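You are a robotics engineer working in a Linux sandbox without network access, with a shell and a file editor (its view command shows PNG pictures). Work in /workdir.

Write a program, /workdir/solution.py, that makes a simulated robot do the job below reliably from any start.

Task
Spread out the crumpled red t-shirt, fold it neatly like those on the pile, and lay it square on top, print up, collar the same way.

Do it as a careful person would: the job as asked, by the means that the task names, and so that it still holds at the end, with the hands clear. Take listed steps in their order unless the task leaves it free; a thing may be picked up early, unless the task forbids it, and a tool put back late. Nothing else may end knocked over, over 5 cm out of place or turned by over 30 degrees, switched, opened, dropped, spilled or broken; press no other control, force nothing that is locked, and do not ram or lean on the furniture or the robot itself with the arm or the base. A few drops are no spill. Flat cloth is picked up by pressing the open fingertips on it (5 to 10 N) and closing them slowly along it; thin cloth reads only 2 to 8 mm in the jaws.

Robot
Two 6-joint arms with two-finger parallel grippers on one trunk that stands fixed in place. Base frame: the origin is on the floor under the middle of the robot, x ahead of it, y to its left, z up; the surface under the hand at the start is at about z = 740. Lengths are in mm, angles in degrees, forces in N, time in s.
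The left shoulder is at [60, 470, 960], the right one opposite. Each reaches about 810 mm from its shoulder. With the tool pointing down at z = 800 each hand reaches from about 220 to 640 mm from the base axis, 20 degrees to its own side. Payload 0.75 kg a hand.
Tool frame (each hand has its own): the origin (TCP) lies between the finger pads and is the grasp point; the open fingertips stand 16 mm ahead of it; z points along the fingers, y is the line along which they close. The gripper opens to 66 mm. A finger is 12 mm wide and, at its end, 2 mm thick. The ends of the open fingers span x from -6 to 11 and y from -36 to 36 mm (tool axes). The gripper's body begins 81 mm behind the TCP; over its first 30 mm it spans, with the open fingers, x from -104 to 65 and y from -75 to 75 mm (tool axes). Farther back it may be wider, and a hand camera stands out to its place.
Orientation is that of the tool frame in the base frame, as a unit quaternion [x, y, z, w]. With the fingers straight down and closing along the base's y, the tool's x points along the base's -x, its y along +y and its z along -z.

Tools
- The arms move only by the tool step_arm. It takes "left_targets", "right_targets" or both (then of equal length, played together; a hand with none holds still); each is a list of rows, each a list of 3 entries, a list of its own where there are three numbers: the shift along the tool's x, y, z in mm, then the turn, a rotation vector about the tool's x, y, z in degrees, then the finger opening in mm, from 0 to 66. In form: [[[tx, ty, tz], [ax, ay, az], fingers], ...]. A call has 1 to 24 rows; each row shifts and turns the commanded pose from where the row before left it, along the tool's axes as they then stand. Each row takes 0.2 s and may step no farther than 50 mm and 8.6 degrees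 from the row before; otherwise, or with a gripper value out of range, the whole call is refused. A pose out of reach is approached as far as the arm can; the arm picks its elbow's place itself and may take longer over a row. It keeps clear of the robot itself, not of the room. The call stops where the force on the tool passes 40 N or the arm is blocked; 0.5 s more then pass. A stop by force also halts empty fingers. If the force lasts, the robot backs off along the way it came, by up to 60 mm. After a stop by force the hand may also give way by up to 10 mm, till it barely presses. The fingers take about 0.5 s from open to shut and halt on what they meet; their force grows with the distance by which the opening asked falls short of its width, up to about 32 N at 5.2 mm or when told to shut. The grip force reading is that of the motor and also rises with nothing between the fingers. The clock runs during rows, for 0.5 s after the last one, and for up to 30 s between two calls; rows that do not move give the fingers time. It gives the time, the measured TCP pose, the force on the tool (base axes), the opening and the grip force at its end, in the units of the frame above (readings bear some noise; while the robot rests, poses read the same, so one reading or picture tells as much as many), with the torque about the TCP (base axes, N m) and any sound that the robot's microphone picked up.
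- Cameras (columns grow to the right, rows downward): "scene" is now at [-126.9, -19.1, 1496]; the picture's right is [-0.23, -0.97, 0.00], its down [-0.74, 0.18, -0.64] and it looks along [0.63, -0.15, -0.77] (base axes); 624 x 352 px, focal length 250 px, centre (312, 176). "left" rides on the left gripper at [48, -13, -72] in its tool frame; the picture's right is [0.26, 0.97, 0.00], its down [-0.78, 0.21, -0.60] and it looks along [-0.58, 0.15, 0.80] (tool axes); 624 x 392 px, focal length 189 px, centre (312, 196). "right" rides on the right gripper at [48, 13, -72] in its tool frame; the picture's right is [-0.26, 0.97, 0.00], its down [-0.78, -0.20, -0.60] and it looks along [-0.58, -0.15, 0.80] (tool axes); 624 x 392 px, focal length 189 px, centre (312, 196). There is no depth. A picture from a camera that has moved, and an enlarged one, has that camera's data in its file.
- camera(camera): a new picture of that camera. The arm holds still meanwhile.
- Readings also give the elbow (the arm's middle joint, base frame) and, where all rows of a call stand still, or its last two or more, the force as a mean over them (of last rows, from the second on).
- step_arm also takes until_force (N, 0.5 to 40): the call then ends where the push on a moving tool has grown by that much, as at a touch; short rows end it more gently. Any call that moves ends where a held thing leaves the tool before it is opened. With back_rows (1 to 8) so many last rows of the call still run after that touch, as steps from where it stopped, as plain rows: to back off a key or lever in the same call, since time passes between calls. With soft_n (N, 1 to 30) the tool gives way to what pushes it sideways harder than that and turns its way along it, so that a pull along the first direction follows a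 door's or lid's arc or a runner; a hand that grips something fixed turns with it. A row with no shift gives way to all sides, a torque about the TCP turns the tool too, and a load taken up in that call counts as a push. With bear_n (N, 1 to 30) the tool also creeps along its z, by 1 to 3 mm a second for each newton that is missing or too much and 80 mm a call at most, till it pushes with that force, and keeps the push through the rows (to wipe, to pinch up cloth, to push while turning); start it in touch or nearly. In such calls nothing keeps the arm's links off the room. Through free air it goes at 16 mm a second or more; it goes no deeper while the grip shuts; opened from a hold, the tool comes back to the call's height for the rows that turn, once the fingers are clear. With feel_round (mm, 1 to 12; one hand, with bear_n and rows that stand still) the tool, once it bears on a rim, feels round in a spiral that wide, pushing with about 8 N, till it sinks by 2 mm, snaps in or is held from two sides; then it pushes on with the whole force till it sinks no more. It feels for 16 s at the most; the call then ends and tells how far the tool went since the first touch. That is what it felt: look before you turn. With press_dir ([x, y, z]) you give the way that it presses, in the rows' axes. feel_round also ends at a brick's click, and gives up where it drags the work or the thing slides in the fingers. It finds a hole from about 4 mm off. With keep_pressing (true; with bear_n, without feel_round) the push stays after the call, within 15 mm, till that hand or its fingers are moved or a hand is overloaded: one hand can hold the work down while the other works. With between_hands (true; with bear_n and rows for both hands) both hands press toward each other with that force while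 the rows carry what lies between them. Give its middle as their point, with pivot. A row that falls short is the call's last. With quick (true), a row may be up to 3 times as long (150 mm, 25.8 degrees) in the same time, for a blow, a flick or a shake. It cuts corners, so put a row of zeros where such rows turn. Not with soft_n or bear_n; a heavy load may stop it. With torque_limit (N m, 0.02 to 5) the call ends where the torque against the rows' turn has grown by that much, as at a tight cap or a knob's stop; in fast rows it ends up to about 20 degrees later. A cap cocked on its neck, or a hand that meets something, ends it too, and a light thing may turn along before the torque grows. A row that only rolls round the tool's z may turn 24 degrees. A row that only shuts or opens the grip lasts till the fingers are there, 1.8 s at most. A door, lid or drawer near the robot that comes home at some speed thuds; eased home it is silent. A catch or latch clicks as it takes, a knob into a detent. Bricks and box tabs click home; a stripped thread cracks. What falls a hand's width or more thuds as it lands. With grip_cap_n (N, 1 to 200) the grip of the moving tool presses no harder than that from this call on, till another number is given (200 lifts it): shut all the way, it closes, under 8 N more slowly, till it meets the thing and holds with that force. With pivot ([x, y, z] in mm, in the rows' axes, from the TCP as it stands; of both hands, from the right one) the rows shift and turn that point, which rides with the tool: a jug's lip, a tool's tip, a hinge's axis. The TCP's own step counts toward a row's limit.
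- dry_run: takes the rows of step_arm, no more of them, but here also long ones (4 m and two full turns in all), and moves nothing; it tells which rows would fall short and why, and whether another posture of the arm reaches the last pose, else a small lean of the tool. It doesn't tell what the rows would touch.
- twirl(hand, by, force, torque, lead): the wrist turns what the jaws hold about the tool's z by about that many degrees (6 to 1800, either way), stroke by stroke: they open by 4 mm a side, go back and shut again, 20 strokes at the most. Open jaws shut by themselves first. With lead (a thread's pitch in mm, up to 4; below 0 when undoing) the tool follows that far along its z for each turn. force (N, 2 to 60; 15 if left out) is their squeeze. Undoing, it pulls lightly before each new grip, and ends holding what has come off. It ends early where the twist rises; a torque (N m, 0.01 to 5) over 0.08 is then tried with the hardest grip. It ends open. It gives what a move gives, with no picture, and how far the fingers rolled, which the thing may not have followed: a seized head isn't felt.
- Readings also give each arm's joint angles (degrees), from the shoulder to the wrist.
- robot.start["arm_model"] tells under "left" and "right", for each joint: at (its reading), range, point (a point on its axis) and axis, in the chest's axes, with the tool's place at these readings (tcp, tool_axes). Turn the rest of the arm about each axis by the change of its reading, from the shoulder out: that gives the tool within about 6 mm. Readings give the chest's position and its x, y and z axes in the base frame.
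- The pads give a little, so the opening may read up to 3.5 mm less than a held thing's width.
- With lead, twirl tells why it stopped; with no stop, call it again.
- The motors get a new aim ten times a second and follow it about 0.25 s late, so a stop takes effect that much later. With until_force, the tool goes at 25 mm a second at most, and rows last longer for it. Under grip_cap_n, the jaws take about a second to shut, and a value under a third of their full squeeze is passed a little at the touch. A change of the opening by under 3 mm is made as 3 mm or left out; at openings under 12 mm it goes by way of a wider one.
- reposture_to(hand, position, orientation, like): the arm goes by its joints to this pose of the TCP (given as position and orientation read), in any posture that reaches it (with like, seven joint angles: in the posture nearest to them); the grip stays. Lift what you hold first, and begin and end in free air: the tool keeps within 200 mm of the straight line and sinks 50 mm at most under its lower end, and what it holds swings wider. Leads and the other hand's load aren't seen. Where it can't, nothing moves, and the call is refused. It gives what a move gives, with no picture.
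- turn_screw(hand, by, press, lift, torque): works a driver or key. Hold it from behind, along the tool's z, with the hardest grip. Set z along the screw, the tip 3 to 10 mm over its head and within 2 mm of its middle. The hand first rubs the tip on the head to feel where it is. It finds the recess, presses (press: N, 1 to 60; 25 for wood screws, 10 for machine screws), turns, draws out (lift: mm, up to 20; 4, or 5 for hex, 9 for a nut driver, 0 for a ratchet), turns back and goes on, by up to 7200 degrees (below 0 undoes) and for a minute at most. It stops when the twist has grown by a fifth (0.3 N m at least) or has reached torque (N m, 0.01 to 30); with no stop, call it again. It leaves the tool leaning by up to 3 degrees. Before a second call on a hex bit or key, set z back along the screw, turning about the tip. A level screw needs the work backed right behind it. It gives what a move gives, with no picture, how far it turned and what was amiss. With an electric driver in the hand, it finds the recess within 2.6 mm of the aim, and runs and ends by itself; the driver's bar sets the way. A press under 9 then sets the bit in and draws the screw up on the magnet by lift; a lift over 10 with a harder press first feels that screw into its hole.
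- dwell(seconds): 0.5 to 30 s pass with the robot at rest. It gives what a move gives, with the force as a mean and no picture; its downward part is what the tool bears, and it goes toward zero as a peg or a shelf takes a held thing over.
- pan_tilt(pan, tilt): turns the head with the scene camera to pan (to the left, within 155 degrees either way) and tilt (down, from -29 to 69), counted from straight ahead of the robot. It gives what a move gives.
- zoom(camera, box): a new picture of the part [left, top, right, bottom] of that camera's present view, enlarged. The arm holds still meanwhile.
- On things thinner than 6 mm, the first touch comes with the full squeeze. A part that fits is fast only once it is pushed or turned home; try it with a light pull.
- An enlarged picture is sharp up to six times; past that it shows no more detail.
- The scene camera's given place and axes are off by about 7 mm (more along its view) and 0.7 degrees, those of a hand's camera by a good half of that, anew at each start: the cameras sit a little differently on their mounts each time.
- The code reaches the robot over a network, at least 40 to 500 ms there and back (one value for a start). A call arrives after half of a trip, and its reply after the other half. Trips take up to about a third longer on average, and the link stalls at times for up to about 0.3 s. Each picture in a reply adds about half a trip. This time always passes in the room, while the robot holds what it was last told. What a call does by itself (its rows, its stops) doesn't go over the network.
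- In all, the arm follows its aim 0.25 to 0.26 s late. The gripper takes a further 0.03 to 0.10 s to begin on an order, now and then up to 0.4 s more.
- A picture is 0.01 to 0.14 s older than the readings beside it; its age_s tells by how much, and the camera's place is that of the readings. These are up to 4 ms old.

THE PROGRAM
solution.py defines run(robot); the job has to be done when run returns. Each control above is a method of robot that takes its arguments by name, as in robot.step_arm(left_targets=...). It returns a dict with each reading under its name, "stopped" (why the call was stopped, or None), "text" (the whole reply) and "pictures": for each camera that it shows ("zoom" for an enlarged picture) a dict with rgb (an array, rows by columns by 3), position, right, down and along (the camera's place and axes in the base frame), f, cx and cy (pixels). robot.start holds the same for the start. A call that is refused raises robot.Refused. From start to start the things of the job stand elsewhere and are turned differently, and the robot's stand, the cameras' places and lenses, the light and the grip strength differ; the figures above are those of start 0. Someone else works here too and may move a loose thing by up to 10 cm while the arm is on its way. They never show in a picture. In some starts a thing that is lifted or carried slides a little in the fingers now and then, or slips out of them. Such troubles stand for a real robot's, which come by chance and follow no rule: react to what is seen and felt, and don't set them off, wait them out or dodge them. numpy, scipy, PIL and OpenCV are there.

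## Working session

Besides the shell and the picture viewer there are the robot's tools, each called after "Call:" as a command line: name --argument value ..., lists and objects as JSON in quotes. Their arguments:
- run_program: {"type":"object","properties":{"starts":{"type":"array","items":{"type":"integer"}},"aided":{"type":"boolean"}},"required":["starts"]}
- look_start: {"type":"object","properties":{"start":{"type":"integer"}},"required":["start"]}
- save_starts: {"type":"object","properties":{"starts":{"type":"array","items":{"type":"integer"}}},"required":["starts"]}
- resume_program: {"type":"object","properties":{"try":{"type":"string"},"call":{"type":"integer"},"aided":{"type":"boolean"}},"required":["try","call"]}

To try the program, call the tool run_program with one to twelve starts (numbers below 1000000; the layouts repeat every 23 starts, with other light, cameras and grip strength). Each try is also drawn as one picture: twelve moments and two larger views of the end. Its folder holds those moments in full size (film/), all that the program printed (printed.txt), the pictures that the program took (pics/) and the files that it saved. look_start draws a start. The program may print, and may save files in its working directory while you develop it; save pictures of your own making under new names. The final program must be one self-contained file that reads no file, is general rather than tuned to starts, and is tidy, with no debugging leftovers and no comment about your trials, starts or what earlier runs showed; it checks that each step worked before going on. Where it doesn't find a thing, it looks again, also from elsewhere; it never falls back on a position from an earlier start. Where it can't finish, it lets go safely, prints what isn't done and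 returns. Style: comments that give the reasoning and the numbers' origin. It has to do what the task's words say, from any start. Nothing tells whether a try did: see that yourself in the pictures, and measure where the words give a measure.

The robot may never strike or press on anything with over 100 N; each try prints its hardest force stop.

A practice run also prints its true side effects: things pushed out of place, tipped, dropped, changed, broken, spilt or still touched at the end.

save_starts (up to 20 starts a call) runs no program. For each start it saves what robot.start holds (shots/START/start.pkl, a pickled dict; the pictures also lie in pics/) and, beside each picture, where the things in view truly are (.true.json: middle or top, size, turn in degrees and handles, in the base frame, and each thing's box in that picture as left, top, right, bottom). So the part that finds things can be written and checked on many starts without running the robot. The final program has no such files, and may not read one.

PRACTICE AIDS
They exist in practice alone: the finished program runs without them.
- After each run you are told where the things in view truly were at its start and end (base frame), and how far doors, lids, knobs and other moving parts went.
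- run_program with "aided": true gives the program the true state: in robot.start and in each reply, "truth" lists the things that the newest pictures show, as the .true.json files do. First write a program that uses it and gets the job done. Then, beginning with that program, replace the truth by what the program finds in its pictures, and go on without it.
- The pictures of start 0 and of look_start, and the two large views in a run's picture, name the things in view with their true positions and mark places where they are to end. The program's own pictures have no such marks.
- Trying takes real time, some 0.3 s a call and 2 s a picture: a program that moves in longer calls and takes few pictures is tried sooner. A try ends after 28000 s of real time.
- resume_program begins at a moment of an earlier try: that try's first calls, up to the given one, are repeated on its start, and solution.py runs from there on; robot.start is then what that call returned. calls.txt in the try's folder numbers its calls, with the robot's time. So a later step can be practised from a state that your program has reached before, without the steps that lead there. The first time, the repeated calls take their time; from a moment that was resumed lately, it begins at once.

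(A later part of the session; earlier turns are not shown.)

```bash
cd /workdir && sed -n 1,420p src/c_job.py
```

```text
# ---------------------------------------------------------------- looking and handling

WORK_BOX = [200, -270, TABLE], [740, 380, TABLE + 20]
PILE_BOX = [190, -560, TABLE], [640, -110, PILE_TOP + 30]
WHOLE_BOX = [190, -560, TABLE], [790, 520, PILE_TOP]


class Worker:
    """The robot's eye and hands, and what it can do with cloth."""

    def __init__(self, robot):
        self.robot, self.arms = robot, Arms(robot)
        self.fix = Rot.identity()
        self.view = None

    def turn_head(self, pan=0, tilt=45):
        self.robot.pan_tilt(pan=pan, tilt=tilt)
        self.view = Picture(self.robot.camera(camera='scene')['pictures']['scene'])

    def zoom(self, low, high):
        """An enlarged picture of the box between two corners."""
        pixels = self.view.project(np.array(np.meshgrid(*zip(low, high))).reshape(3, -1).T)
        size = vec(self.view.rgb.shape[1::-1])
        box = vec(np.clip(pixels.min(0), 0, size - 20), np.clip(pixels.max(0), 20, size))
        return Picture(self.robot.zoom(camera='scene', box=box.astype(int).tolist())['pictures']['zoom'], self.fix)

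    def search(self, what, find, box):
        """What find makes of a picture of the box; failing that, of the whole table with the head turned about."""
        found = find(self.zoom(*box))
        if found is None:
            for pan, tilt in ((0, 45), (-25, 52), (25, 52), (0, 62)):
                self.turn_head(pan, tilt)
                found = find(self.zoom(*WHOLE_BOX))
                if found is not None:
                    break
            self.turn_head()
        if found is None:
            raise Setback('%s is not in sight' % what)
        return found

    def find_shirt(self, height=TABLE + 4, box=WORK_BOX):
        def find(picture):
            sight = Sight(picture, height)
            return sight if area(sight.mask) > 0.1 * FLAT_AREA and not sight.cut_off else None

        return self.search('the red shirt', find, box)

    def glance(self, height=TABLE + 4):
        """As much of the shirt as shows past the hands."""
        sight = Sight(self.zoom(*WORK_BOX), height)
        if not sight.mask.any():
            raise Setback('the red shirt is hidden')
        return sight

    def calibrate(self):
        """Make the scene camera and the hands agree, by showing it the shut fingertips from the side."""
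        arms = self.arms
        box = [250, -230, TABLE], [640, 230, TABLE + 100]
        empty = self.zoom(*box)
        shown = []
        for x in (310, 560, 400, 480):
            arms.move(*({hand: Goal(vec(x, 80 * SIDE[hand], z), attitude(-80 * SIDE[hand], 42), 0) for hand in HANDS}
                        for z in (870, 835)))
            picture = self.zoom(*box)
            for hand in HANDS:
                pixel = find_fingertip(picture, empty, arms.tip(hand), arms.rot(hand))
                if pixel is not None:
                    shown.append((hand, arms.tip(hand) - picture.place, picture.ray(pixel)))
            if all(sum(whose == hand for whose, _, _ in shown) >= 2 for hand in HANDS):
                break
        if {whose for whose, _, _ in shown} == set(HANDS):
            # What the hands have in common is the camera's error; what is left over is each hand's own.
            self.fix = Rot.align_vectors([sum(unit(read) for _, read, _ in shown)], [sum(ray for _, _, ray in shown)])[0]
            for hand in HANDS:
                rays = [(read, self.fix.apply(ray)) for whose, read, ray in shown if whose == hand]
                arms.correct(hand, np.mean([ray * read[2] / ray[2] - read for read, ray in rays], 0))
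        LOG('calibrated', len(shown), self.fix.as_rotvec(degrees=True).round(2), {h: b.round() for h, b in arms.bias.items()})  #DEV
        self.step_aside()

    def step_aside(self, *hands):
        """Up and apart first: hands that lean toward each other would meet if they were set upright there."""
        tips = {hand: self.arms.asked[hand].tip for hand in hands or HANDS}
        self.arms.move({hand: Goal(tip + [0, 0, np.clip(830 - tip[2], 0, 90)]) for hand, tip in tips.items()},
                       {hand: Goal(vec(tip[0], tip[1] + 60 * SIDE[hand], max(tip[2], 890))) for hand, tip in tips.items()},
                       {hand: self.arms.aside(hand) for hand in tips})

    def pinch(self, goals, sight, gap=36, inward=0):
        """Pinch the cloth at each hand's goal; a hand that comes up empty tries again further into the cloth."""
        arms = self.arms
        if any(goal is None for goal in goals.values()):
            raise Spoilt('a hand does not reach the place to pinch')
        for attempt in range(3):
            arms.move({hand: Goal(goal.tip + [0, 0, 100], goal.rot, gap) for hand, goal in goals.items()},
                      {hand: Goal(goal.tip + [0, 0, 45 + (gap > 60) * 15]) for hand, goal in goals.items()})
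            if attempt == 0 and area(opened(self.glance().mask & (sight.depth < -14), 3)) > 900:
                raise Setback('the shirt has been moved')
            self.press_and_shut(goals, gap, inward)
            goals = {hand: goal._replace(tip=goal.tip + vec(8 * sight.inward(goal.tip[:2]), 0))
                     for hand, goal in goals.items() if not arms.holds(hand)}
            if not goals:
                return
        raise Setback('the fingers get no hold of the cloth')

    def press_and_shut(self, goals, gap, inward):
        """Press the open fingertips down with about 7 N and shut them, moving inward by so much meanwhile."""
        arms = self.arms
        # Of jaws that lean sideways one finger touches first, and the hand has to sink by as much while they shut.
        sink = {hand: abs(goal.rot.apply([0, gap / 2, 0])[2]) for hand, goal in goals.items()}
        # The joints' lag and friction stay as they are for as long as the hands go on sinking.
        friction = {hand: arms.upward_force(hand) for hand in goals}
        give = {hand: arms.give(hand) for hand in goals}
        arms.move({hand: Goal(goal.tip - arms.lag(hand) + [0, 0, sink[hand] + 3 - 3 * give[hand]]) for hand, goal in goals.items()},
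                  step=25)
        for _ in range(4):
            push = {hand: arms.upward_force(hand) - friction[hand] for hand in goals}
            deeper = {hand: arms.asked[hand].tip - [0, 0, np.clip((7 - push[hand]) * give[hand] + 2 * (push[hand] < 2), -3, 12)]
                      for hand in goals}
            if min(push.values()) > 2.5:
                break
            arms.move({hand: Goal(tip) for hand, tip in deeper.items()})
        wait = {hand: Goal() for hand in goals}
        arms.move({hand: Goal(tip) for hand, tip in deeper.items()},
                  {hand: Goal(tip - [0, inward * SIDE[hand], sink[hand] + 1], gap=0) for hand, tip in deeper.items()}, wait)
        for _ in range(2):       # the jaws begin late at times, and creep through a thick bunch
            if not all(arms.has_shut(hand) for hand in goals):
                arms.move(wait)

    def carry(self, *ways, step=45):
        self.arms.move(*ways, step=step)
        for hand in ways[-1]:
            if not self.arms.holds(hand):
                raise Setback('the cloth has slipped from the %s hand' % hand)

    def steer(self, *ways, step=35):
        """Carry through the ways one by one, each time allowing for the lag that the one before ended with."""
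        for way in ways:
            self.carry({hand: goal._replace(tip=goal.tip - np.clip(self.arms.lag(hand), -25, 25)) for hand, goal in way.items()},
                       step=step)

    def turn_over(self, paths, drop):
        """Carry each hand's pinch along an arc from one point to another, ending drop above the table."""
        def at(hand, angle):
            (begin, end), part = paths[hand], (1 - np.cos(angle)) / 2
            # A little flatter than a half circle, so that the flap never gets taut and pulls at the rest.
            height = max(0.38 * np.linalg.norm(end - begin), 32) * np.sin(angle) + drop * angle / np.pi
            return Goal(vec(begin + part * (end - begin), TABLE + height), self.arms.asked[hand].rot)

        self.carry(*({hand: at(hand, angle) for hand in paths} for angle in np.linspace(0, np.pi, 7)[1:]), step=35)

    def let_go(self, *hands):
        self.arms.move({hand: Goal(gap=30) for hand in hands})
        self.step_aside(*hands)

    def wipe_off(self, wipes):
        """Let go on the move: the cloth's end stands upright in the jaws, and the trailing finger lays it flat."""
        tips = {hand: self.arms.asked[hand].tip for hand in wipes}
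        self.arms.move(*({hand: Goal(tips[hand] + vec(part * wipes[hand], up), gap=24) for hand in wipes}
                         for part, up in ((0.05, 0), (0.2, 0), (0.55, 0), (1, 0), (1.1, 40))))
        self.step_aside(*wipes)


def pair(x, y, z, span, square=False):
    """Both hands abreast in the air, span apart; if square, closing along x and leaning straight ahead."""
    def goal(hand, ahead):
        tip = [ahead, y + SIDE[hand] * span / 2, z]
        return in_air(hand, tip, -90 * SIDE[hand], toward=0) if square else in_air(hand, tip)

    reached = min(goal(hand, x).tip[0] for hand in HANDS)
    return {hand: goal(hand, reached) for hand in HANDS}


def facing(frame, span, v, z, yaw):
    """Both hands side by side over a frame that heads away from the robot, each turned by yaw toward the other."""
    return {hand: in_air(hand, vec(frame.place(SIDE[hand] * span / 2, v), z), frame.heading - yaw * SIDE[hand],
                         lean=22, toward=frame.heading - 0.8 * yaw * SIDE[hand]) for hand in HANDS}


def astride(frame, span, v, z):
    """Both hands at the sides of such a frame, closing across it; leaning apart keeps their 150 mm rails clear."""
    return {hand: Goal(vec(frame.place(SIDE[hand] * span / 2, v), z), attitude(frame.heading, lean, frame.heading - 40 * SIDE[hand]))
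            for hand, lean in ((LEFT, 32), (RIGHT, 26))}


# ---------------------------------------------------------------- the job

GRIP_U, GRIP_V = 146, 372            # where the shoulders are pinched: by the seams, 18 mm inside their edge
FOLD = 86                            # the side folds' distance from the middle line; they end up some 5 mm wider
ROOM = PILE_SIZE[0] / 2 + 12 + CUFF_HIGH[0]     # from the pile's middle to that of a spread shirt beside it


class Job(Worker):
    def __init__(self, robot):
        super().__init__(robot)
        self.home = self.pile = None     # the pile's frame where it belongs, and where it was last seen
        self.near = self.middle = 0      # where the table begins in x, and the y along which the work is done
        self.line = None                 # the shirt's frame: from the middle of its hem toward the robot
        self.length = 0                  # of the shirt with its sides folded in
        self.laid = False                # whether the shirt has been put on the pile
        self.restarts = 0

    def demand(self, met, what):
        """Begin anew if the shirt is not as it should be; after two new beginnings, make the best of it."""
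        LOG('demand', what, met)  #DEV
        if not met and self.restarts < 2:
            raise Spoilt(what)

    def prepare(self):
        self.turn_head()
        self.step_aside()
        self.calibrate()
        self.near = find_near_edge(self.find_shirt())
        self.home = self.look_at_pile()
        LOG('pile', self.pile.origin, self.pile.heading, 'near', self.near); dump(self)  #DEV

    # ------------------------------------------------------------ the pile

    def look_at_pile(self, pushed=False):
        before = self.pile
        if self.laid:
            self.pile = fit_box(self.find_shirt(PILE_TOP + 14, PILE_BOX).mask, self.pile.heading, 3)[0]
        else:
            self.pile = self.search('the pile', find_pile, PILE_BOX)
        if before and not pushed and np.linalg.norm(self.pile.origin - before.origin) > 40:
            # Someone else has moved it, so its place has moved too.
            self.home = Frame(self.home.origin + self.pile.origin - before.origin, self.home.heading)
        LOG('pile at', self.pile.origin.round(), round(self.pile.heading))  #DEV
        return self.pile

    def move_pile(self, goal, slack):
        """Slide the pile sideways till it is within slack of a frame: both open fingers push low on its bottom shirt."""
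        arms, short = self.arms, 0
        for attempt in range(3):
            pile = self.pile
            miss = pile.local(goal.origin)[0]
            if abs(miss) < slack and abs(wrap(goal.heading - pile.heading)) < 20:
                return
            sign = np.sign(miss)
            short = np.clip(miss, -25, 25) + short if attempt and miss * short >= 0 else 0

            def at(frame, clear, z):
                point = frame.place(-sign * (NEAT_SIZE[0] / 2 + clear), 0)
                return {RIGHT: Goal(vec(point, z), attitude(frame.heading + 90 * sign, 35), 66)}

            arms.move(at(pile, 35, 900), at(pile, 35, TABLE + 32))
            z = TABLE + 9 - arms.lag(RIGHT)[2]
            end = Frame(goal.place(short, 0), goal.heading)
            try:
                # The arm sinks by the joints' friction once it moves sideways, so it is sent a little higher.
                arms.move(at(pile, 35, z), at(pile, 7, z + 6), at(end, 0, z + 8), at(end, 0, z + 8), at(end, 30, z + 16), step=16)
                arms.move(at(end, 42, 900), {RIGHT: arms.aside(RIGHT)})
            except Setback:
                self.step_aside(RIGHT)
            self.look_at_pile(pushed=True)

    def make_room(self):
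        """Both arms reach best at y = 0, so the pile has to stand a sleeve's length to the right of that."""
        self.look_at_pile()
        if self.pile.origin[1] > 12 - ROOM:
            self.move_pile(Frame([self.home.origin[0], min(self.home.origin[1], -ROOM)], self.home.heading), 12)
        self.middle = max(self.pile.origin[1] + ROOM, 0)

    # ------------------------------------------------------------ spreading out

    def spread_out(self):
        """Work on the shirt till it lies flat and print down, with its collar toward the robot.

        Whatever trails when the shirt is laid down comes to lie flat, and gives the holds for the next lay.
        """
        self.make_room()
        lays = 0
        for _ in range(8):
            sight = self.find_shirt()
            frame = sight.find_yoke()
            fits, cover = sight.matches(frame), area(sight.mask) / FLAT_AREA
            LOG('spread', frame.origin.round(), round(frame.heading), 'yoke', fits[YOKE].mean().round(2), 'neck', fits[NECK].mean().round(2), 'area', round(cover, 2), 'print', area(sight.printed))  #DEV
            laid_out = cover > 0.7 and abs(wrap(frame.heading - 180)) < 20
            # A heap fits a quarter of the yoke's outline by chance, and covers little more than a third of the flat area.
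            yoke_shows = fits[NECK].mean() > 0.5 and (laid_out or (fits[YOKE].mean() > 0.38 and cover > 0.43))
            if laid_out and area(sight.printed) > 2000:
                # Print up. Taken by its right sleeve with the left hand, it comes out the other way round.
                self.shake_out(sight, LEFT, self.nearest_reached(LEFT, sight, frame.place(*CUFF_HIGH)))
                lays = 0
            elif laid_out and self.lies_flat(sight, frame, lenient=lays >= 2):
                return
            elif yoke_shows and lays < 3 and all(self.shoulder_goals(sight, frame).values()):
                self.lay_by_shoulders(sight, frame)
                lays += 1
            else:
                self.shake_out(sight, *self.sharpest_corner(sight))
                lays = 0
        raise Setback('the shirt does not come to lie flat')

    def lies_flat(self, sight, frame, lenient=True):
        """Whether the shirt lies in its place and shows its whole length, width and sleeves; notes its middle line."""
        frame = sight.settle(frame, abs(EDGE[:, 0]) < 170, slop=6)
        neck = sight.settle(frame, NECK, slop=4).place(0, 418)
        low = sight.sides(frame, (40, 70, 100))
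        line = self.line = Frame(sight.edge(low.mean(0), unit(low.mean(0) - neck)), bearing(neck - low.mean(0)))
        u, v = line.local(outline(sight.mask)).T
        LOG('line', line.origin.round(), round(line.heading, 1), 'u', u.min().round(), u.max().round(), 'v', v.max().round(), 'wide', np.linalg.norm(low[0] - low[1]).round())  #DEV
        if abs(line.place(0, 200)[1] - self.middle) > 45 or abs(wrap(line.heading - 180)) > 14:
            return False
        shown = area(sight.mask) / FLAT_AREA, v.max(), np.linalg.norm(low[0] - low[1]), min(u.max(), -u.min())
        return np.all(np.greater(shown, (0.86, 400, 280, 195) if lenient else (0.92, 412, 295, 220)))

    def nearest_reached(self, hand, sight, point):
        """The point just inside the shirt's outline that is nearest to this one, of those that the hand reaches."""
        edge = outline(sight.mask)
        for each in edge[np.argsort(np.linalg.norm(edge - point, axis=1))][::4]:
            if on_table(hand, each):
                return each + 14 * sight.inward(each)
        raise Setback('the shirt is out of reach')

    def sharpest_corner(self, sight):
        """A hand and the point for it to pinch: folds are round, so a sharp corner is likely the shirt's own."""
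        edge = outline(sight.mask)
        cloth = sight.mask.astype(np.float32)
        blunt = np.mean([at_points(cv2.filter2D(cloth, -1, disc(r) / disc(r).sum()), edge) for r in (6, 10, 16, 25)], 0)
        # The pile hides the table for 60 mm behind it, and the fingers need room beside it.
        free = (abs(self.pile.local(edge) - [0, 25]) > NEAT_SIZE / 2 + [35, 60]).any(1) & (edge[:, 0] > self.near)
        for hand in HANDS if edge[:, 1].mean() > -130 else HANDS[::-1]:
            for index in np.argsort(blunt + np.linalg.norm(edge - SHOULDER[hand][:2], axis=1) / 8000)[:len(edge) // 2]:
                point = edge[index] + 14 * sight.inward(edge[index])
                if free[index] and on_table(hand, point):
                    return hand, point
        raise Setback('the shirt is out of reach')

    def shake_out(self, sight, hand, point):
        """Lay the shirt out by the diagonal that begins at this point."""
        self.pinch({hand: on_table(hand, point)}, sight)
        side, other = SIDE[hand], OTHER[hand]
        x, y = max(365, self.near + 110), -45 if hand == LEFT else 90
        # The diagonal is 520 long: at 560 over the table all hangs free. Lowered sideways, the lowest end trails.
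        self.carry({hand: in_air(hand, vec(point, TABLE + 150))}, {hand: in_air(hand, [x, y, TABLE + 560])})
        self.carry({hand: in_air(hand, [x, y + 50 * side, TABLE + 530])}, {hand: in_air(hand, [x, y + 220 * side, TABLE + 370])})
        sight = self.glance()
        edge = outline(sight.mask)
        edge = edge[np.linalg.norm(edge - edge[np.argmin(edge[:, 1] * side)], axis=1) < 160]
        # Of that end the far side is taken, which the camera sees without the hanging part in the way.
        outward = direction(-50 * side)
        self.pinch({other: on_table(other, edge[np.argmax(edge @ outward)] - 14 * outward)}, sight)
        y = self.middle + 30
        span = self.stretch(y)
        # The shirt now hangs 300 deep. Laid away from the robot, its neck trails and comes to lie print down.
        self.carry(*(pair(x, y, TABLE + up, span) for x, up in ((325, 365), (355, 335), (580, 85), (620, 25))))
        self.let_go(*HANDS)

    def stretch(self, y):
        """Raise both hands and part them till the cloth between them is nearly straight; gives their distance."""
        x = 520
        span = np.linalg.norm(self.arms.tip(LEFT) - self.arms.tip(RIGHT))
        self.carry(pair(450, y, 1090, span - 20), pair(x, y, 1140, span))
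        zs, ys = np.meshgrid(np.arange(1220, 700, -CELL), np.arange(-300, 420, CELL), indexing='ij')
        for _ in range(2):
            upright = self.zoom([x, -250, TABLE], [x, 380, 1200]).sample(np.dstack([np.full_like(ys, x), ys, zs]))
            mask = largest(opened(is_red(upright), 1))
            between = (abs(ys[0] - y) < span / 8) & mask.any(0)
            if not between.any():
                raise Setback('the shirt is not seen hanging')
            sag = np.mean([self.arms.tip(hand)[2] for hand in HANDS]) - np.median(zs[mask.argmax(0), 0][between])
            slack = 8 * max(sag, 0) ** 2 / (3 * span)     # a parabola's length beyond its chord
            LOG('span', span, 'sag', sag, 'slack', slack)  #DEV
            if slack < 12 or span >= 490:
                break
            span = min(span + 0.9 * slack, 490)
            self.carry(pair(x, y, 1140, span))
        return span

    @staticmethod
    def shoulder_goals(sight, frame):
        """Each hand's goal at a shoulder, closing along the shirt."""
        return {hand: on_table(hand, sight.within(frame.place(-SIDE[hand] * GRIP_U, GRIP_V), 15), frame.heading + 90 * SIDE[hand])
                for hand in HANDS}

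    def lay_by_shoulders(self, sight, frame):
        """Hang the shirt from its shoulders and lay it toward the robot, so that the hem trails flat."""
        goals = self.shoulder_goals(sight, frame)
        self.pinch(goals, sight, 40)
        end = max(self.near + 50, 296)       # the collar stands 55 beyond the pinches and has to land on the table

        def at(ahead, up, lean=0):
            hands = pair(end + ahead, self.middle, TABLE + up, 2 * GRIP_U + 8, square=True)
            return {hand: goal._replace(rot=attitude(-90 * SIDE[hand], lean, 180)) if lean else goal for hand, goal in hands.items()}

        self.carry({hand: Goal(goal.tip + [20, 0, 120]) for hand, goal in goals.items()}, at(150, GRIP_V + 52))
        SNAP(self, (400, -250, 740), (500, 380, 1200))  #DEV
        # Turning back without a pause swings the hem out behind, so that it does not roll under as it lands.
        # At the end the fingers point at the robot, which holds the collar up till it is let go.
        self.carry(at(GRIP_V, GRIP_V + 24), at(GRIP_V - 50, GRIP_V - 41), at(150, 135, 5), at(60, 50, 25), at(20, 24, 32), at(0, 15, 32))
        SNAP(self, *WORK_BOX)  #DEV
        self.let_go(*HANDS)

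    # ------------------------------------------------------------ folding

    def fold_sleeves(self):
        """Carry each sleeve's tip across the back till its shoulder is folded at FOLD; the side comes along."""
        sight = self.find_shirt()
        if not self.lies_flat(sight, self.line):
            raise Spoilt('the shirt does not lie flat')
        line = self.line
        edge = line.local(outline(sight.mask))
        # The line heads for the robot, so the left hand's side is that of negative u.
        tips = {hand: edge[np.argmax(edge @ [-SIDE[hand], 0.15])] + [20 * SIDE[hand], -3] for hand in HANDS}
        self.pinch({hand: on_table(hand, line.place(*tips[hand]), line.heading + 180) for hand in HANDS}, sight, 40)
        for hand, lowest in zip(HANDS, (17, 23)):      # any lower, the fingers drag the layers beneath along
            (u, v), sign = tips[hand], -SIDE[hand]
            outward = sign * line.axes[0]
            # The tip's mirror image, less the 25 mm that the jaws gather; 22 toward the collar keeps the side straight.
            self.turn_over({hand: (line.place(u, v), line.place(sign * (2 * FOLD + 25) - u, v + 22))}, lowest + 20)
            left, right = line.local(self.glance(TABLE + 8).sides(line, range(330, 385, 10)))[::-1, 0]
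            # The first fold pulls the whole shirt 4 mm its way; the second has to give the right width.
            excess = 4 - left - FOLD if hand == LEFT else right - left - 2 * FOLD
            more = np.clip(2 * excess, -10, 60)
            LOG('fold at', left, right, 'more', more)  #DEV
            place = self.arms.asked[hand].tip[:2] - more * outward + 4 * line.axes[1]
            self.carry({hand: Goal(vec(place + 0.25 * more * outward, TABLE + lowest + 14))}, {hand: Goal(vec(place, TABLE + lowest))}, step=25)
            self.wipe_off({hand: -38 * outward})
```

```bash
cd /workdir && sed -n 420,600p src/c_job.py; cat src/dev_log.py exp/full.py
```

```text
    def look_at_strip(self):
        """The shirt with its sides folded in, and its outline in the frame of its middle line."""
        sight = self.find_shirt(TABLE + 8)
        top, low = (sight.sides(self.line, vs).mean(0) for vs in ((300, 330, 360), (60, 100, 140)))
        self.line = Frame(sight.edge(low, unit(low - top)), bearing(top - low))
        edge = self.line.local(outline(sight.mask))
        strip(sight, self.line); LOG('strip', self.line.origin.round(), round(self.line.heading, 1), 'length', edge[:, 1].max().round(), 'top', abs(edge[edge[:, 1] > 200, 0]).max().round(), 'all', abs(edge[:, 0]).max().round())  #DEV
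        if edge[:, 1].max() < 360 or abs(edge[edge[:, 1] > 200, 0]).max() > 125:
            raise Spoilt('the sides are not folded in')
        return sight, edge

    def tuck_hem(self):
        """The sleeves' pull fades toward the hem and leaves it too wide: draw its flaps further in."""
        for allowed in (98, 103):
            sight, edge = self.look_at_strip()
            line, edge = self.line, edge[edge[:, 1] < 75]
            goals, paths, wipes = {}, {}, {}
            for hand in HANDS:
                sign = -SIDE[hand]
                width, v = edge[np.argmax(sign * edge[:, 0])] * [sign, 1]
                LOG('hem', hand, width, v)  #DEV
                if width > 122:       # the corner has not come over: take it from the table
                    begin, end, v, yaw, wipe = width - 16, 48, max(v, 22), line.heading + 180, 22
                elif width > allowed:  # a narrow flap lies on top: take it by its middle; the edge follows after 22 mm
                    begin = width - 0.6 * (HEM[0] - width)
                    end, v, yaw, wipe = max(begin - (width - FOLD - 4) - 22, 22), 42, line.heading + 90 * SIDE[hand], 0
                else:
                    continue
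                v = next((each for each in v + np.arange(0, 60, 6) if on_table(hand, line.place(sign * begin, each))), v)
                paths[hand] = line.place(sign * begin, v), line.place(sign * end, v)
                goals[hand], wipes[hand] = on_table(hand, paths[hand][0], yaw), -sign * wipe * line.axes[0]
            if not goals:
                return
            self.pinch(goals, sight, 30)
            self.turn_over(paths, 14)
            self.wipe_off(wipes)

    def fold_in_half(self):
        """Bring the shoulders over the hem, and so far beyond it that the packet is as long as those on the pile."""
        sight, edge = self.look_at_strip()
        self.demand(abs(edge[:, 0]).max() < 108, 'the sides are not folded in neatly')
        line = self.line
        # Pinch 16 mm inside each corner of the shoulders, clear of the stiff neckband.
        points = {hand: sight.edge(side + 16 * SIDE[hand] * line.axes[0], line.axes[1]) - 16 * line.axes[1]
                  for hand, side in zip(HANDS, sight.sides(line, range(335, 375, 8))[::-1])}
        self.pinch({hand: on_table(hand, points[hand], line.heading + 70 * SIDE[hand], 22) for hand in HANDS}, sight, 35)
        span = np.linalg.norm(points[LEFT] - points[RIGHT])
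        here = Frame((points[LEFT] + points[RIGHT]) / 2, line.heading + 180)
        self.length = here.local(line.origin)[1] + 16
        # The hem has to come to x = 575 for the hands to reach past it; lifting alone draws it in by 30.
        back = np.clip(line.origin[0] - 605, 0, here.origin[0] - 210)
        self.carry(facing(here, span - 12, -0.3 * back, TABLE + 60, 105), facing(here, span - 14, -back, TABLE + 122, 100))
        sight = self.glance(TABLE + 6)
        aside, hem = here.local(sight.edge(sight.sides(line, (150, 170, 190)).mean(0), here.axes[1]))
        there = Frame(here.place(aside, 0), here.heading)
        # The top half gets half of what the shoulders pass the hem by; the bend and the hem's sliding along take 20.
        end = hem + np.clip(2 * (NEAT_SIZE[1] - 12) + 5 - self.length, 15, 90)
        LOG('length', self.length, 'back', back, 'hem', there.place(0, hem), 'end', there.place(0, end))  #DEV
        # Lower than 110 the sleeves drag and bunch up; much higher they swing out sideways. The way down is an
        # arc about the fold, since a top half that still slid forward would take the bottom half along.
        for short, up, yaw in ((0.75 * (end + back), 118, 95), (170, 126, 86), (66, 122, 78), (34, 85, 72), (13, 50, 68), (0, 21, 68)):
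            self.steer(facing(there, span - 2, end - short, TABLE + up, yaw))
            if short < 100: LOG('rolled', short, there.local(self.glance(TABLE + 14).edge(there.place(0, end - 140), -there.axes[1]))[1] - end)  #DEV
        self.wipe_off({hand: 38 * here.axes[1] + 6 * SIDE[hand] * here.axes[0] for hand in HANDS})

    # ------------------------------------------------------------ onto the pile

    def look_at_packet(self):
        sight = self.find_shirt(TABLE + 13)
        packet, size = fit_box(sight.mask, self.line.heading + 180, 3)
        LOG('packet', packet.origin.round(), round(packet.heading, 1), size.round(), 'out', sticks_out(sight.mask, packet, size), 'print', area(sight.printed))  #DEV
        if abs(size - NEAT_SIZE).max() > 55 or area(sight.printed) < 1500:
            raise Spoilt('the shirt is not folded in half')
        self.demand(abs(size - NEAT_SIZE).max() < 25 and sticks_out(sight.mask, packet, size) < 15, 'the packet is not neat')
        return sight, packet, size

    def lay_on_pile(self):
        """Carry the packet by both sides of its open end, through all layers, and lay it away from the robot."""
        _, packet, size = self.look_at_packet()
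        self.look_at_pile()
        # The pile comes as near as leaves 35 mm for a finger beside the packet. The farther out it stands, the
        # more it is turned, which keeps it in the left hand's reach.
        heading = np.interp(self.pile.origin[0], [320, 470], [-2, 20])
        y = packet.origin[1] - size[0] / 2 - 35 - Frame([0, 0], heading + 5).place(*NEAT_SIZE / 2)[1]
        x = self.pile.origin[0] - (y - self.pile.origin[1]) * np.tan(np.radians(heading + self.pile.heading) / 2)
        self.move_pile(Frame([x, y], heading), 22)
        sight, packet, size = self.look_at_packet()
        # The hem lies under the shoulders: the bend takes 32 of the length, and the pinch stays 25 short of the hem.
        tail = np.clip(self.length - 32 - size[1] - 25, 95, size[1] - 40)
        grip = tail - size[1] / 2
        span = size[0] - 58
        LOG('tail', tail, 'grip', packet.place(0, grip), 'span', span)  #DEV
        self.pinch(astride(packet, span + 16, grip, TABLE), sight, 66, inward=8)
        clear = PILE_TOP + tail + 40
        self.carry(*(astride(packet, span - 6, grip - back, z) for back, z in ((10, TABLE + 70), (60, TABLE + 150), (90, clear))), step=30)
        pile = self.pile = find_pile(self.zoom(*PILE_BOX)) or self.pile
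        LOG('pile at', self.pile.origin.round(), round(self.pile.heading))  #DEV
        end = grip - 6                   # the tail does not lie out fully, so the packet ends up this much farther
        self.steer(*(astride(pile, span - 8 * back, end - back * tail, z) for back, z in
                     ((0.97, clear), (0.92, PILE_TOP + tail), (0.45, PILE_TOP + 0.7 * tail), (0.06, PILE_TOP + 50), (0, PILE_TOP + 14))),
                   step=30)
        LOG('at', [vec(pile.local(self.arms.tip(h)[:2]), self.arms.tip(h)[2] - PILE_TOP).round() for h in HANDS], 'end', end)  #DEV
        self.laid = True
        self.wipe_off({hand: 30 * SIDE[hand] * pile.axes[0] for hand in HANDS})

    def check_on_pile(self):
        """What is amiss with the shirt on the pile, if anything."""
        sight = self.find_shirt(PILE_TOP + 14, PILE_BOX)
        packet, size = fit_box(sight.mask, self.pile.heading, 3)
        edges = abs(self.pile.local(packet.origin)) + abs(size - NEAT_SIZE) / 2
        LOG('on pile', self.pile.local(packet.origin).round(), round(wrap(packet.heading - self.pile.heading), 1), size.round(), 'out', sticks_out(sight.mask, packet, size))  #DEV
        if edges.max() > 25 or abs(wrap(packet.heading - self.pile.heading)) > 12:
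            return 'the shirt does not lie square on the pile'
        if abs(size - NEAT_SIZE).max() > 25 or sticks_out(sight.mask, packet, size) > 15:
            return 'the shirt on the pile is not folded neatly'
        return None

    # ------------------------------------------------------------ the whole

    def set_down(self):
        """Lower what is still held onto the middle of the table, and clear the hands."""
        arms = self.arms
        holding = [hand for hand in HANDS if arms.holds(hand) and arms.tip(hand)[2] > TABLE + 70]
        empty = [hand for hand in HANDS if hand not in holding]
        if empty:
            self.let_go(*empty)
        if holding:
            span = np.linalg.norm(arms.tip(LEFT) - arms.tip(RIGHT)) * (len(holding) - 1)
            high = max(TABLE + 250, *(arms.tip(hand)[2] for hand in holding))
            arms.move(*({hand: Goal(vec(x, self.middle + 30 + SIDE[hand] * span / 2, z)) for hand in holding}
                        for x, z in ((520, high), (480, TABLE + 170), (self.near + 110, TABLE + 40))))
            self.let_go(*holding)

    def attempt(self, step):
        """Run a step; after a setback, clear the hands and give the setback."""
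        try:
            step()
            return None
        except (Setback, self.robot.Refused) as setback:
            print('%s: %s' % (step.__name__, setback))
            LOG('SETBACK', step.__name__, setback)  #DEV
            for _ in range(2):
                with suppress(Setback, self.robot.Refused):
                    self.set_down()
                    break
            return setback

    def finish(self):
        """Put the pile back in its place and say how the job stands."""
        amiss = self.check_on_pile() if self.laid else 'the shirt is not folded and on the pile'
        if not self.laid:
            with suppress(Setback):
                self.look_at_pile()
        self.move_pile(self.home, 22)
        print('Not done: %s.' % amiss if amiss else 'The shirt lies folded on the pile.')
        if np.linalg.norm(self.pile.origin - self.home.origin) > 50:
            print('Not done: the pile is not back in its place.')

    def do(self):
        steps = [self.prepare, self.spread_out, self.fold_sleeves, self.tuck_hem, self.fold_in_half, self.lay_on_pile]
        stage = setbacks = 0
        while stage < len(steps) and setbacks < 8 and not self.laid:
            setback = self.attempt(steps[stage])
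            setbacks += setback is not None
            if setback is None:
                stage += 1
            elif isinstance(setback, Spoilt):
                stage, self.restarts = 1, self.restarts + (stage > 1)
        if self.home is None or (self.attempt(self.finish) and self.attempt(self.finish)):
            print('Not done: the job could not be finished.')


def run(robot):
    Job(robot).do()


# ---- dev logging
import time as _time, pickle as _pickle, os as _os
_T=[_time.time()]
def LOG(*a):
    with open('log.txt','a') as f: print(*a,file=f)
class Spy:
    def __init__(s,robot): s.r=robot; s.start=robot.start; s.Refused=robot.Refused; s.n=0; s.clock=robot.start['clock']; s.limit=s.clock+230; s.truth(robot.start)
    def truth(s,r):
        for t in r.get('truth') or []:
            if 'own_corners' in t: s.shirt=t; LOG('     truth',np.array(t['own_corners']).astype(int).tolist(),'neck',np.array(t['neck']).astype(int).tolist(),'open',t['lies_open'],'top',t['top_z'],'corners',np.array(t['corners']).astype(int).tolist())
            if t['name']=='folded green t-shirt' and t['centre'][2]>785: s.pile=t
    def __getattr__(s,name):
        def call(**kw):
            import sys
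            if s.clock>s.limit: raise SystemError('dev time limit')
            r=getattr(s.r,name)(**kw); s.n+=1; s.clock=r.get('clock') or s.clock
            fr=sys._getframe(1); who=[]
            while fr and len(who)<2:
                if fr.f_code.co_name not in('play','move','run','<module>'): who.append(fr.f_code.co_name)
                fr=fr.f_back
            line=f"{s.n} t={r.get('clock','')} real={_time.time()-_T[0]:.0f} {name} {'<'.join(who)}"; _T[0]=_time.time()
            if name=='step_arm':
                for h in HANDS:
                    if h+'_targets' in kw:
                        tip=np.array(r[h+'_position'])+Rot.from_quat(r[h+'_orientation']).apply(TIP)
                        line+=f" | {h[0]} {tip.round().astype(int).tolist()} F{np.round(r[h+'_contact_force']).astype(int).tolist()} gap {r[h+'_finger_gap']}/{r[h+'_grip_force']:.0f}"
                extra=[l for l in r['text'].split('\n') if not l.startswith(('left_','right_','chest','head','clock','stops so far','left joints','right joints'))]
                if extra or r['stopped']: line+=f"\n    !! {r['stopped']} {extra}"
            LOG(line); s.truth(r); return r
        return call
def dump(j): _pickle.dump(dict(fix=j.fix.as_rotvec(),bias=j.arms.bias,pile=(j.pile.origin,j.pile.heading),near=j.near,middle=j.middle,view=j.view.__dict__),open('state.pkl','wb'))
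def restore(robot,run):
    import glob
    d=_pickle.load(open(glob.glob('/workdir/runs/'+run+'*/state.pkl')[0],'rb')); j=Job(robot)
    j.fix=Rot.from_rotvec(d['fix']); j.home=j.pile=Frame(*d['pile']); j.near=d['near']; j.middle=d['middle']; j.view=Picture.__new__(Picture); j.view.__dict__=d['view']
    for h in HANDS: j.arms.correct(h,d['bias'][h])
    dump(j); return j
def variant():
    import fcntl
    with open('/workdir/exp/queue','r+') as f:
        fcntl.flock(f,fcntl.LOCK_EX); L=f.read().strip().split('\n'); f.seek(0); f.truncate(); f.write('\n'.join(L[1:]+L[:1])+'\n')
    LOG('variant',L[0]); print(L[0]); return eval('dict('+L[0]+')')
def SNAP(j,low=(200,-520,740),high=(620,200,1050)): j.zoom(low,high)
def strip(s,f,vs=range(20,420,55)): LOG('   widths',[(v,)+tuple(round(f.local(s.edge(f.place(0,v),sg*f.axes[0]))[0]) for sg in(-1,1)) for v in vs])
def run(robot):
    robot=Spy(robot); j=Job(robot); j.restarts=2
    try: j.do()
    except SystemError as e: print(e)
```

```bash
cd /workdir && ls runs | tail -20; ls exp tools; cat tools/looks.py; cat exp/e36.py
```

```text
022_start0
023_start0
024_start0
025_start0
026_start0
027_start0
028_start0
029_start0
030_start0
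031_start0
032_start6
032_start7
033_start7
034_start7
035_start7
036_start7
037_start10
037_start20
038_start14
038_start4
exp:
base.py
c1.py
c_job_024.py
c_job_025.py
c_job_026.py
c_job_027.py
c_job_028.py
c_job_029.py
c_job_030.py
c_job_031.py
c_job_035.py
c_job_036.py
c_job_037.py
e1.py
e2.py
e3.py
e33.py
e35.py
e36.py
e4.py
e5.py
e6.py
full.py
j1.py
j2.py
j3.py
j4.py
j5.py
p1.py
queue

tools:
dry.py
dry2.py
fake.py
lib.py
log.sh
looks.py
multi.py
orth.py
plan.py
sheet.py
starts.py
vis.py
# usage: looks.py RUN cols pattern  -> pictures taken just before log lines that match
import sys; sys.path.insert(0,'/workdir/tools'); from vis import *
import re
def pics(run,pattern):
    d=glob.glob('/workdir/runs/'+run+'*')[0]; Z=sorted(f for f in os.listdir(d+'/pics') if f.endswith('zoom.png')); k=-1; out=[]
    for l in open(d+'/log.txt'):
        if re.match(r'\d+ t=\S* real=\d+ zoom',l): k+=1
        if re.search(pattern,l) and k>=0: out.append((Z[k][:3],l.strip()))
    return out
if __name__=='__main__':
    run=sys.argv[1]; ims=[]; L=pics(run,sys.argv[3]); L=eval('L['+(sys.argv[4] if len(sys.argv)>4 else ':')+']')
    for n,l in L:
        p=pic(run+':'+n); g=S.Sight(p); c=Canvas(p,label=n+' '+l[:5],k=1.9,x1=760,y0=-300,y1=380); c.poly(S.outline(g.mask),(0,0,255))
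        if l.startswith('spread'):
            f=g.find_yoke()
            for e,ok in zip(f.place(*S.EDGE.T),g.matches(f)): c.dot(e,(0,255,0) if ok else (255,255,255))
        ims.append(c.im)
    save('a',grid(ims,int(sys.argv[2])))
def drape(self, at, drop, way, end):
    self.carry(at(450, drop + 60), *(at(end - way * back, up) for back, up in ((drop + 8, drop + 32), (drop - 42, drop - 33), (60, 50), (20, 20), (0, 10))))
def flip_by_hem(self):
    sight=self.find_shirt(); corners=self.hem_corners(sight)
    hem = Frame((corners[LEFT] + corners[RIGHT]) / 2, bearing(corners[LEFT] - corners[RIGHT]) - 90)
    points = {hand: corners[hand] - [13 * SIDE[hand], 14] @ hem.axes for hand in HANDS}
    self.pinch({hand: on_table(hand, points[hand], hem.heading - 25 * SIDE[hand]) for hand in HANDS}, sight, 30)
    def at(x, height):
        return {hand: in_air(hand, [x, self.middle + SIDE[hand] * 132, TABLE + height], -25 * SIDE[hand]) for hand in HANDS}
    self.arms.move({hand: Goal(vec(points[hand] - [40, 0], TABLE + 110)) for hand in HANDS})
    drape(self,at,418,-1,max(255,self.near-5)+20)
    self.wipe_off({hand: vec(-18, 10 * SIDE[hand]) for hand in HANDS})
def fold_under(self, hand, top=86, low=84):
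    sight=self.find_shirt(); line=self.line; sign=SIDE[hand]; other=OTHER[hand]
    strip(sight,line)
    far=line.local(sight.edge(line.place(sign*top,300),line.axes[1]))[1]-14
    far=next(v for v in far-np.arange(0,90,3) if on_table(hand,line.place(sign*top,v)))
    near=line.local(sight.edge(line.place(sign*low,100),-line.axes[1]))[1]+12
    near=next(v for v in near+np.arange(0,90,3) if line.place(sign*low,v)[0]>max(258,self.near+10))
    points={hand:line.place(sign*top,far),other:line.place(sign*low,near)}
    LOG('under',hand,far,near,points)
    self.pinch({h:on_table(h,points[h],line.heading) for h in HANDS},sight,36)
    out=sign*line.axes[0]
    def at(back,up): return {h:Goal(vec(points[h]-back*out,TABLE+up),self.arms.asked[h].rot) for h in HANDS}
    way=[at(*a) for a in ((25,50),(150,172),(62,62),(32,22),(16,9))]
    self.carry(*way[:2]); SNAP(self,*WORK_BOX)
    self.carry(*way[2:],step=35); SNAP(self,*WORK_BOX)
    self.wipe_off({h:25*out for h in HANDS})
def half_under(self):
    sight=self.find_shirt(TABLE+8)
    top, low = (sight.sides(self.line, vs).mean(0) for vs in ((300, 330, 360), (60, 100, 140)))
    line=self.line = Frame(sight.edge(low, unit(low - top)), bearing(top - low)); strip(sight,line)
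    length=np.mean([line.local(sight.edge(line.place(u,300),line.axes[1]))[1] for u in (-72,72)])
    v=length-222
    sides=sight.sides(line,(v-15,v,v+15)); span=np.linalg.norm(sides[0]-sides[1])-32
    here=Frame(sides.mean(0),line.heading); LOG('half',length,v,span,here.origin,here.heading)
    self.pinch({h:on_table(h,here.place(SIDE[h]*span/2,0),line.heading-100*SIDE[h],22) for h in HANDS},sight,40)
    self.carry(facing(here,span-8,25,TABLE+50,95),facing(here,span-12,v-20,TABLE+v+5,85)); SNAP(self,*WORK_BOX)
    self.steer(*(facing(here,span-4,b,TABLE+up,yaw) for b,up,yaw in ((v-70,v-55,90),(62,62,95),(32,26,100),(16,14,100)))); SNAP(self,*WORK_BOX)
    self.wipe_off({h:-28*here.axes[1] for h in HANDS})
    self.length=length; self.line=Frame(line.origin,line.heading+180)
def run(robot):
    robot=Spy(robot); j=restore(robot,'032_start7'); j.restarts=2
    robot.step_arm(grip_cap_n=200,left_targets=[[[0,0,0],[0,0,0],40]],right_targets=[[[0,0,0],[0,0,0],40]]); j.make_room()
    flip_by_hem(j)
    j.lies_flat(j.find_shirt(),Frame([268,j.middle],0))
    fold_under(j,RIGHT); fold_under(j,LEFT); half_under(j); j.look_at_packet()
```

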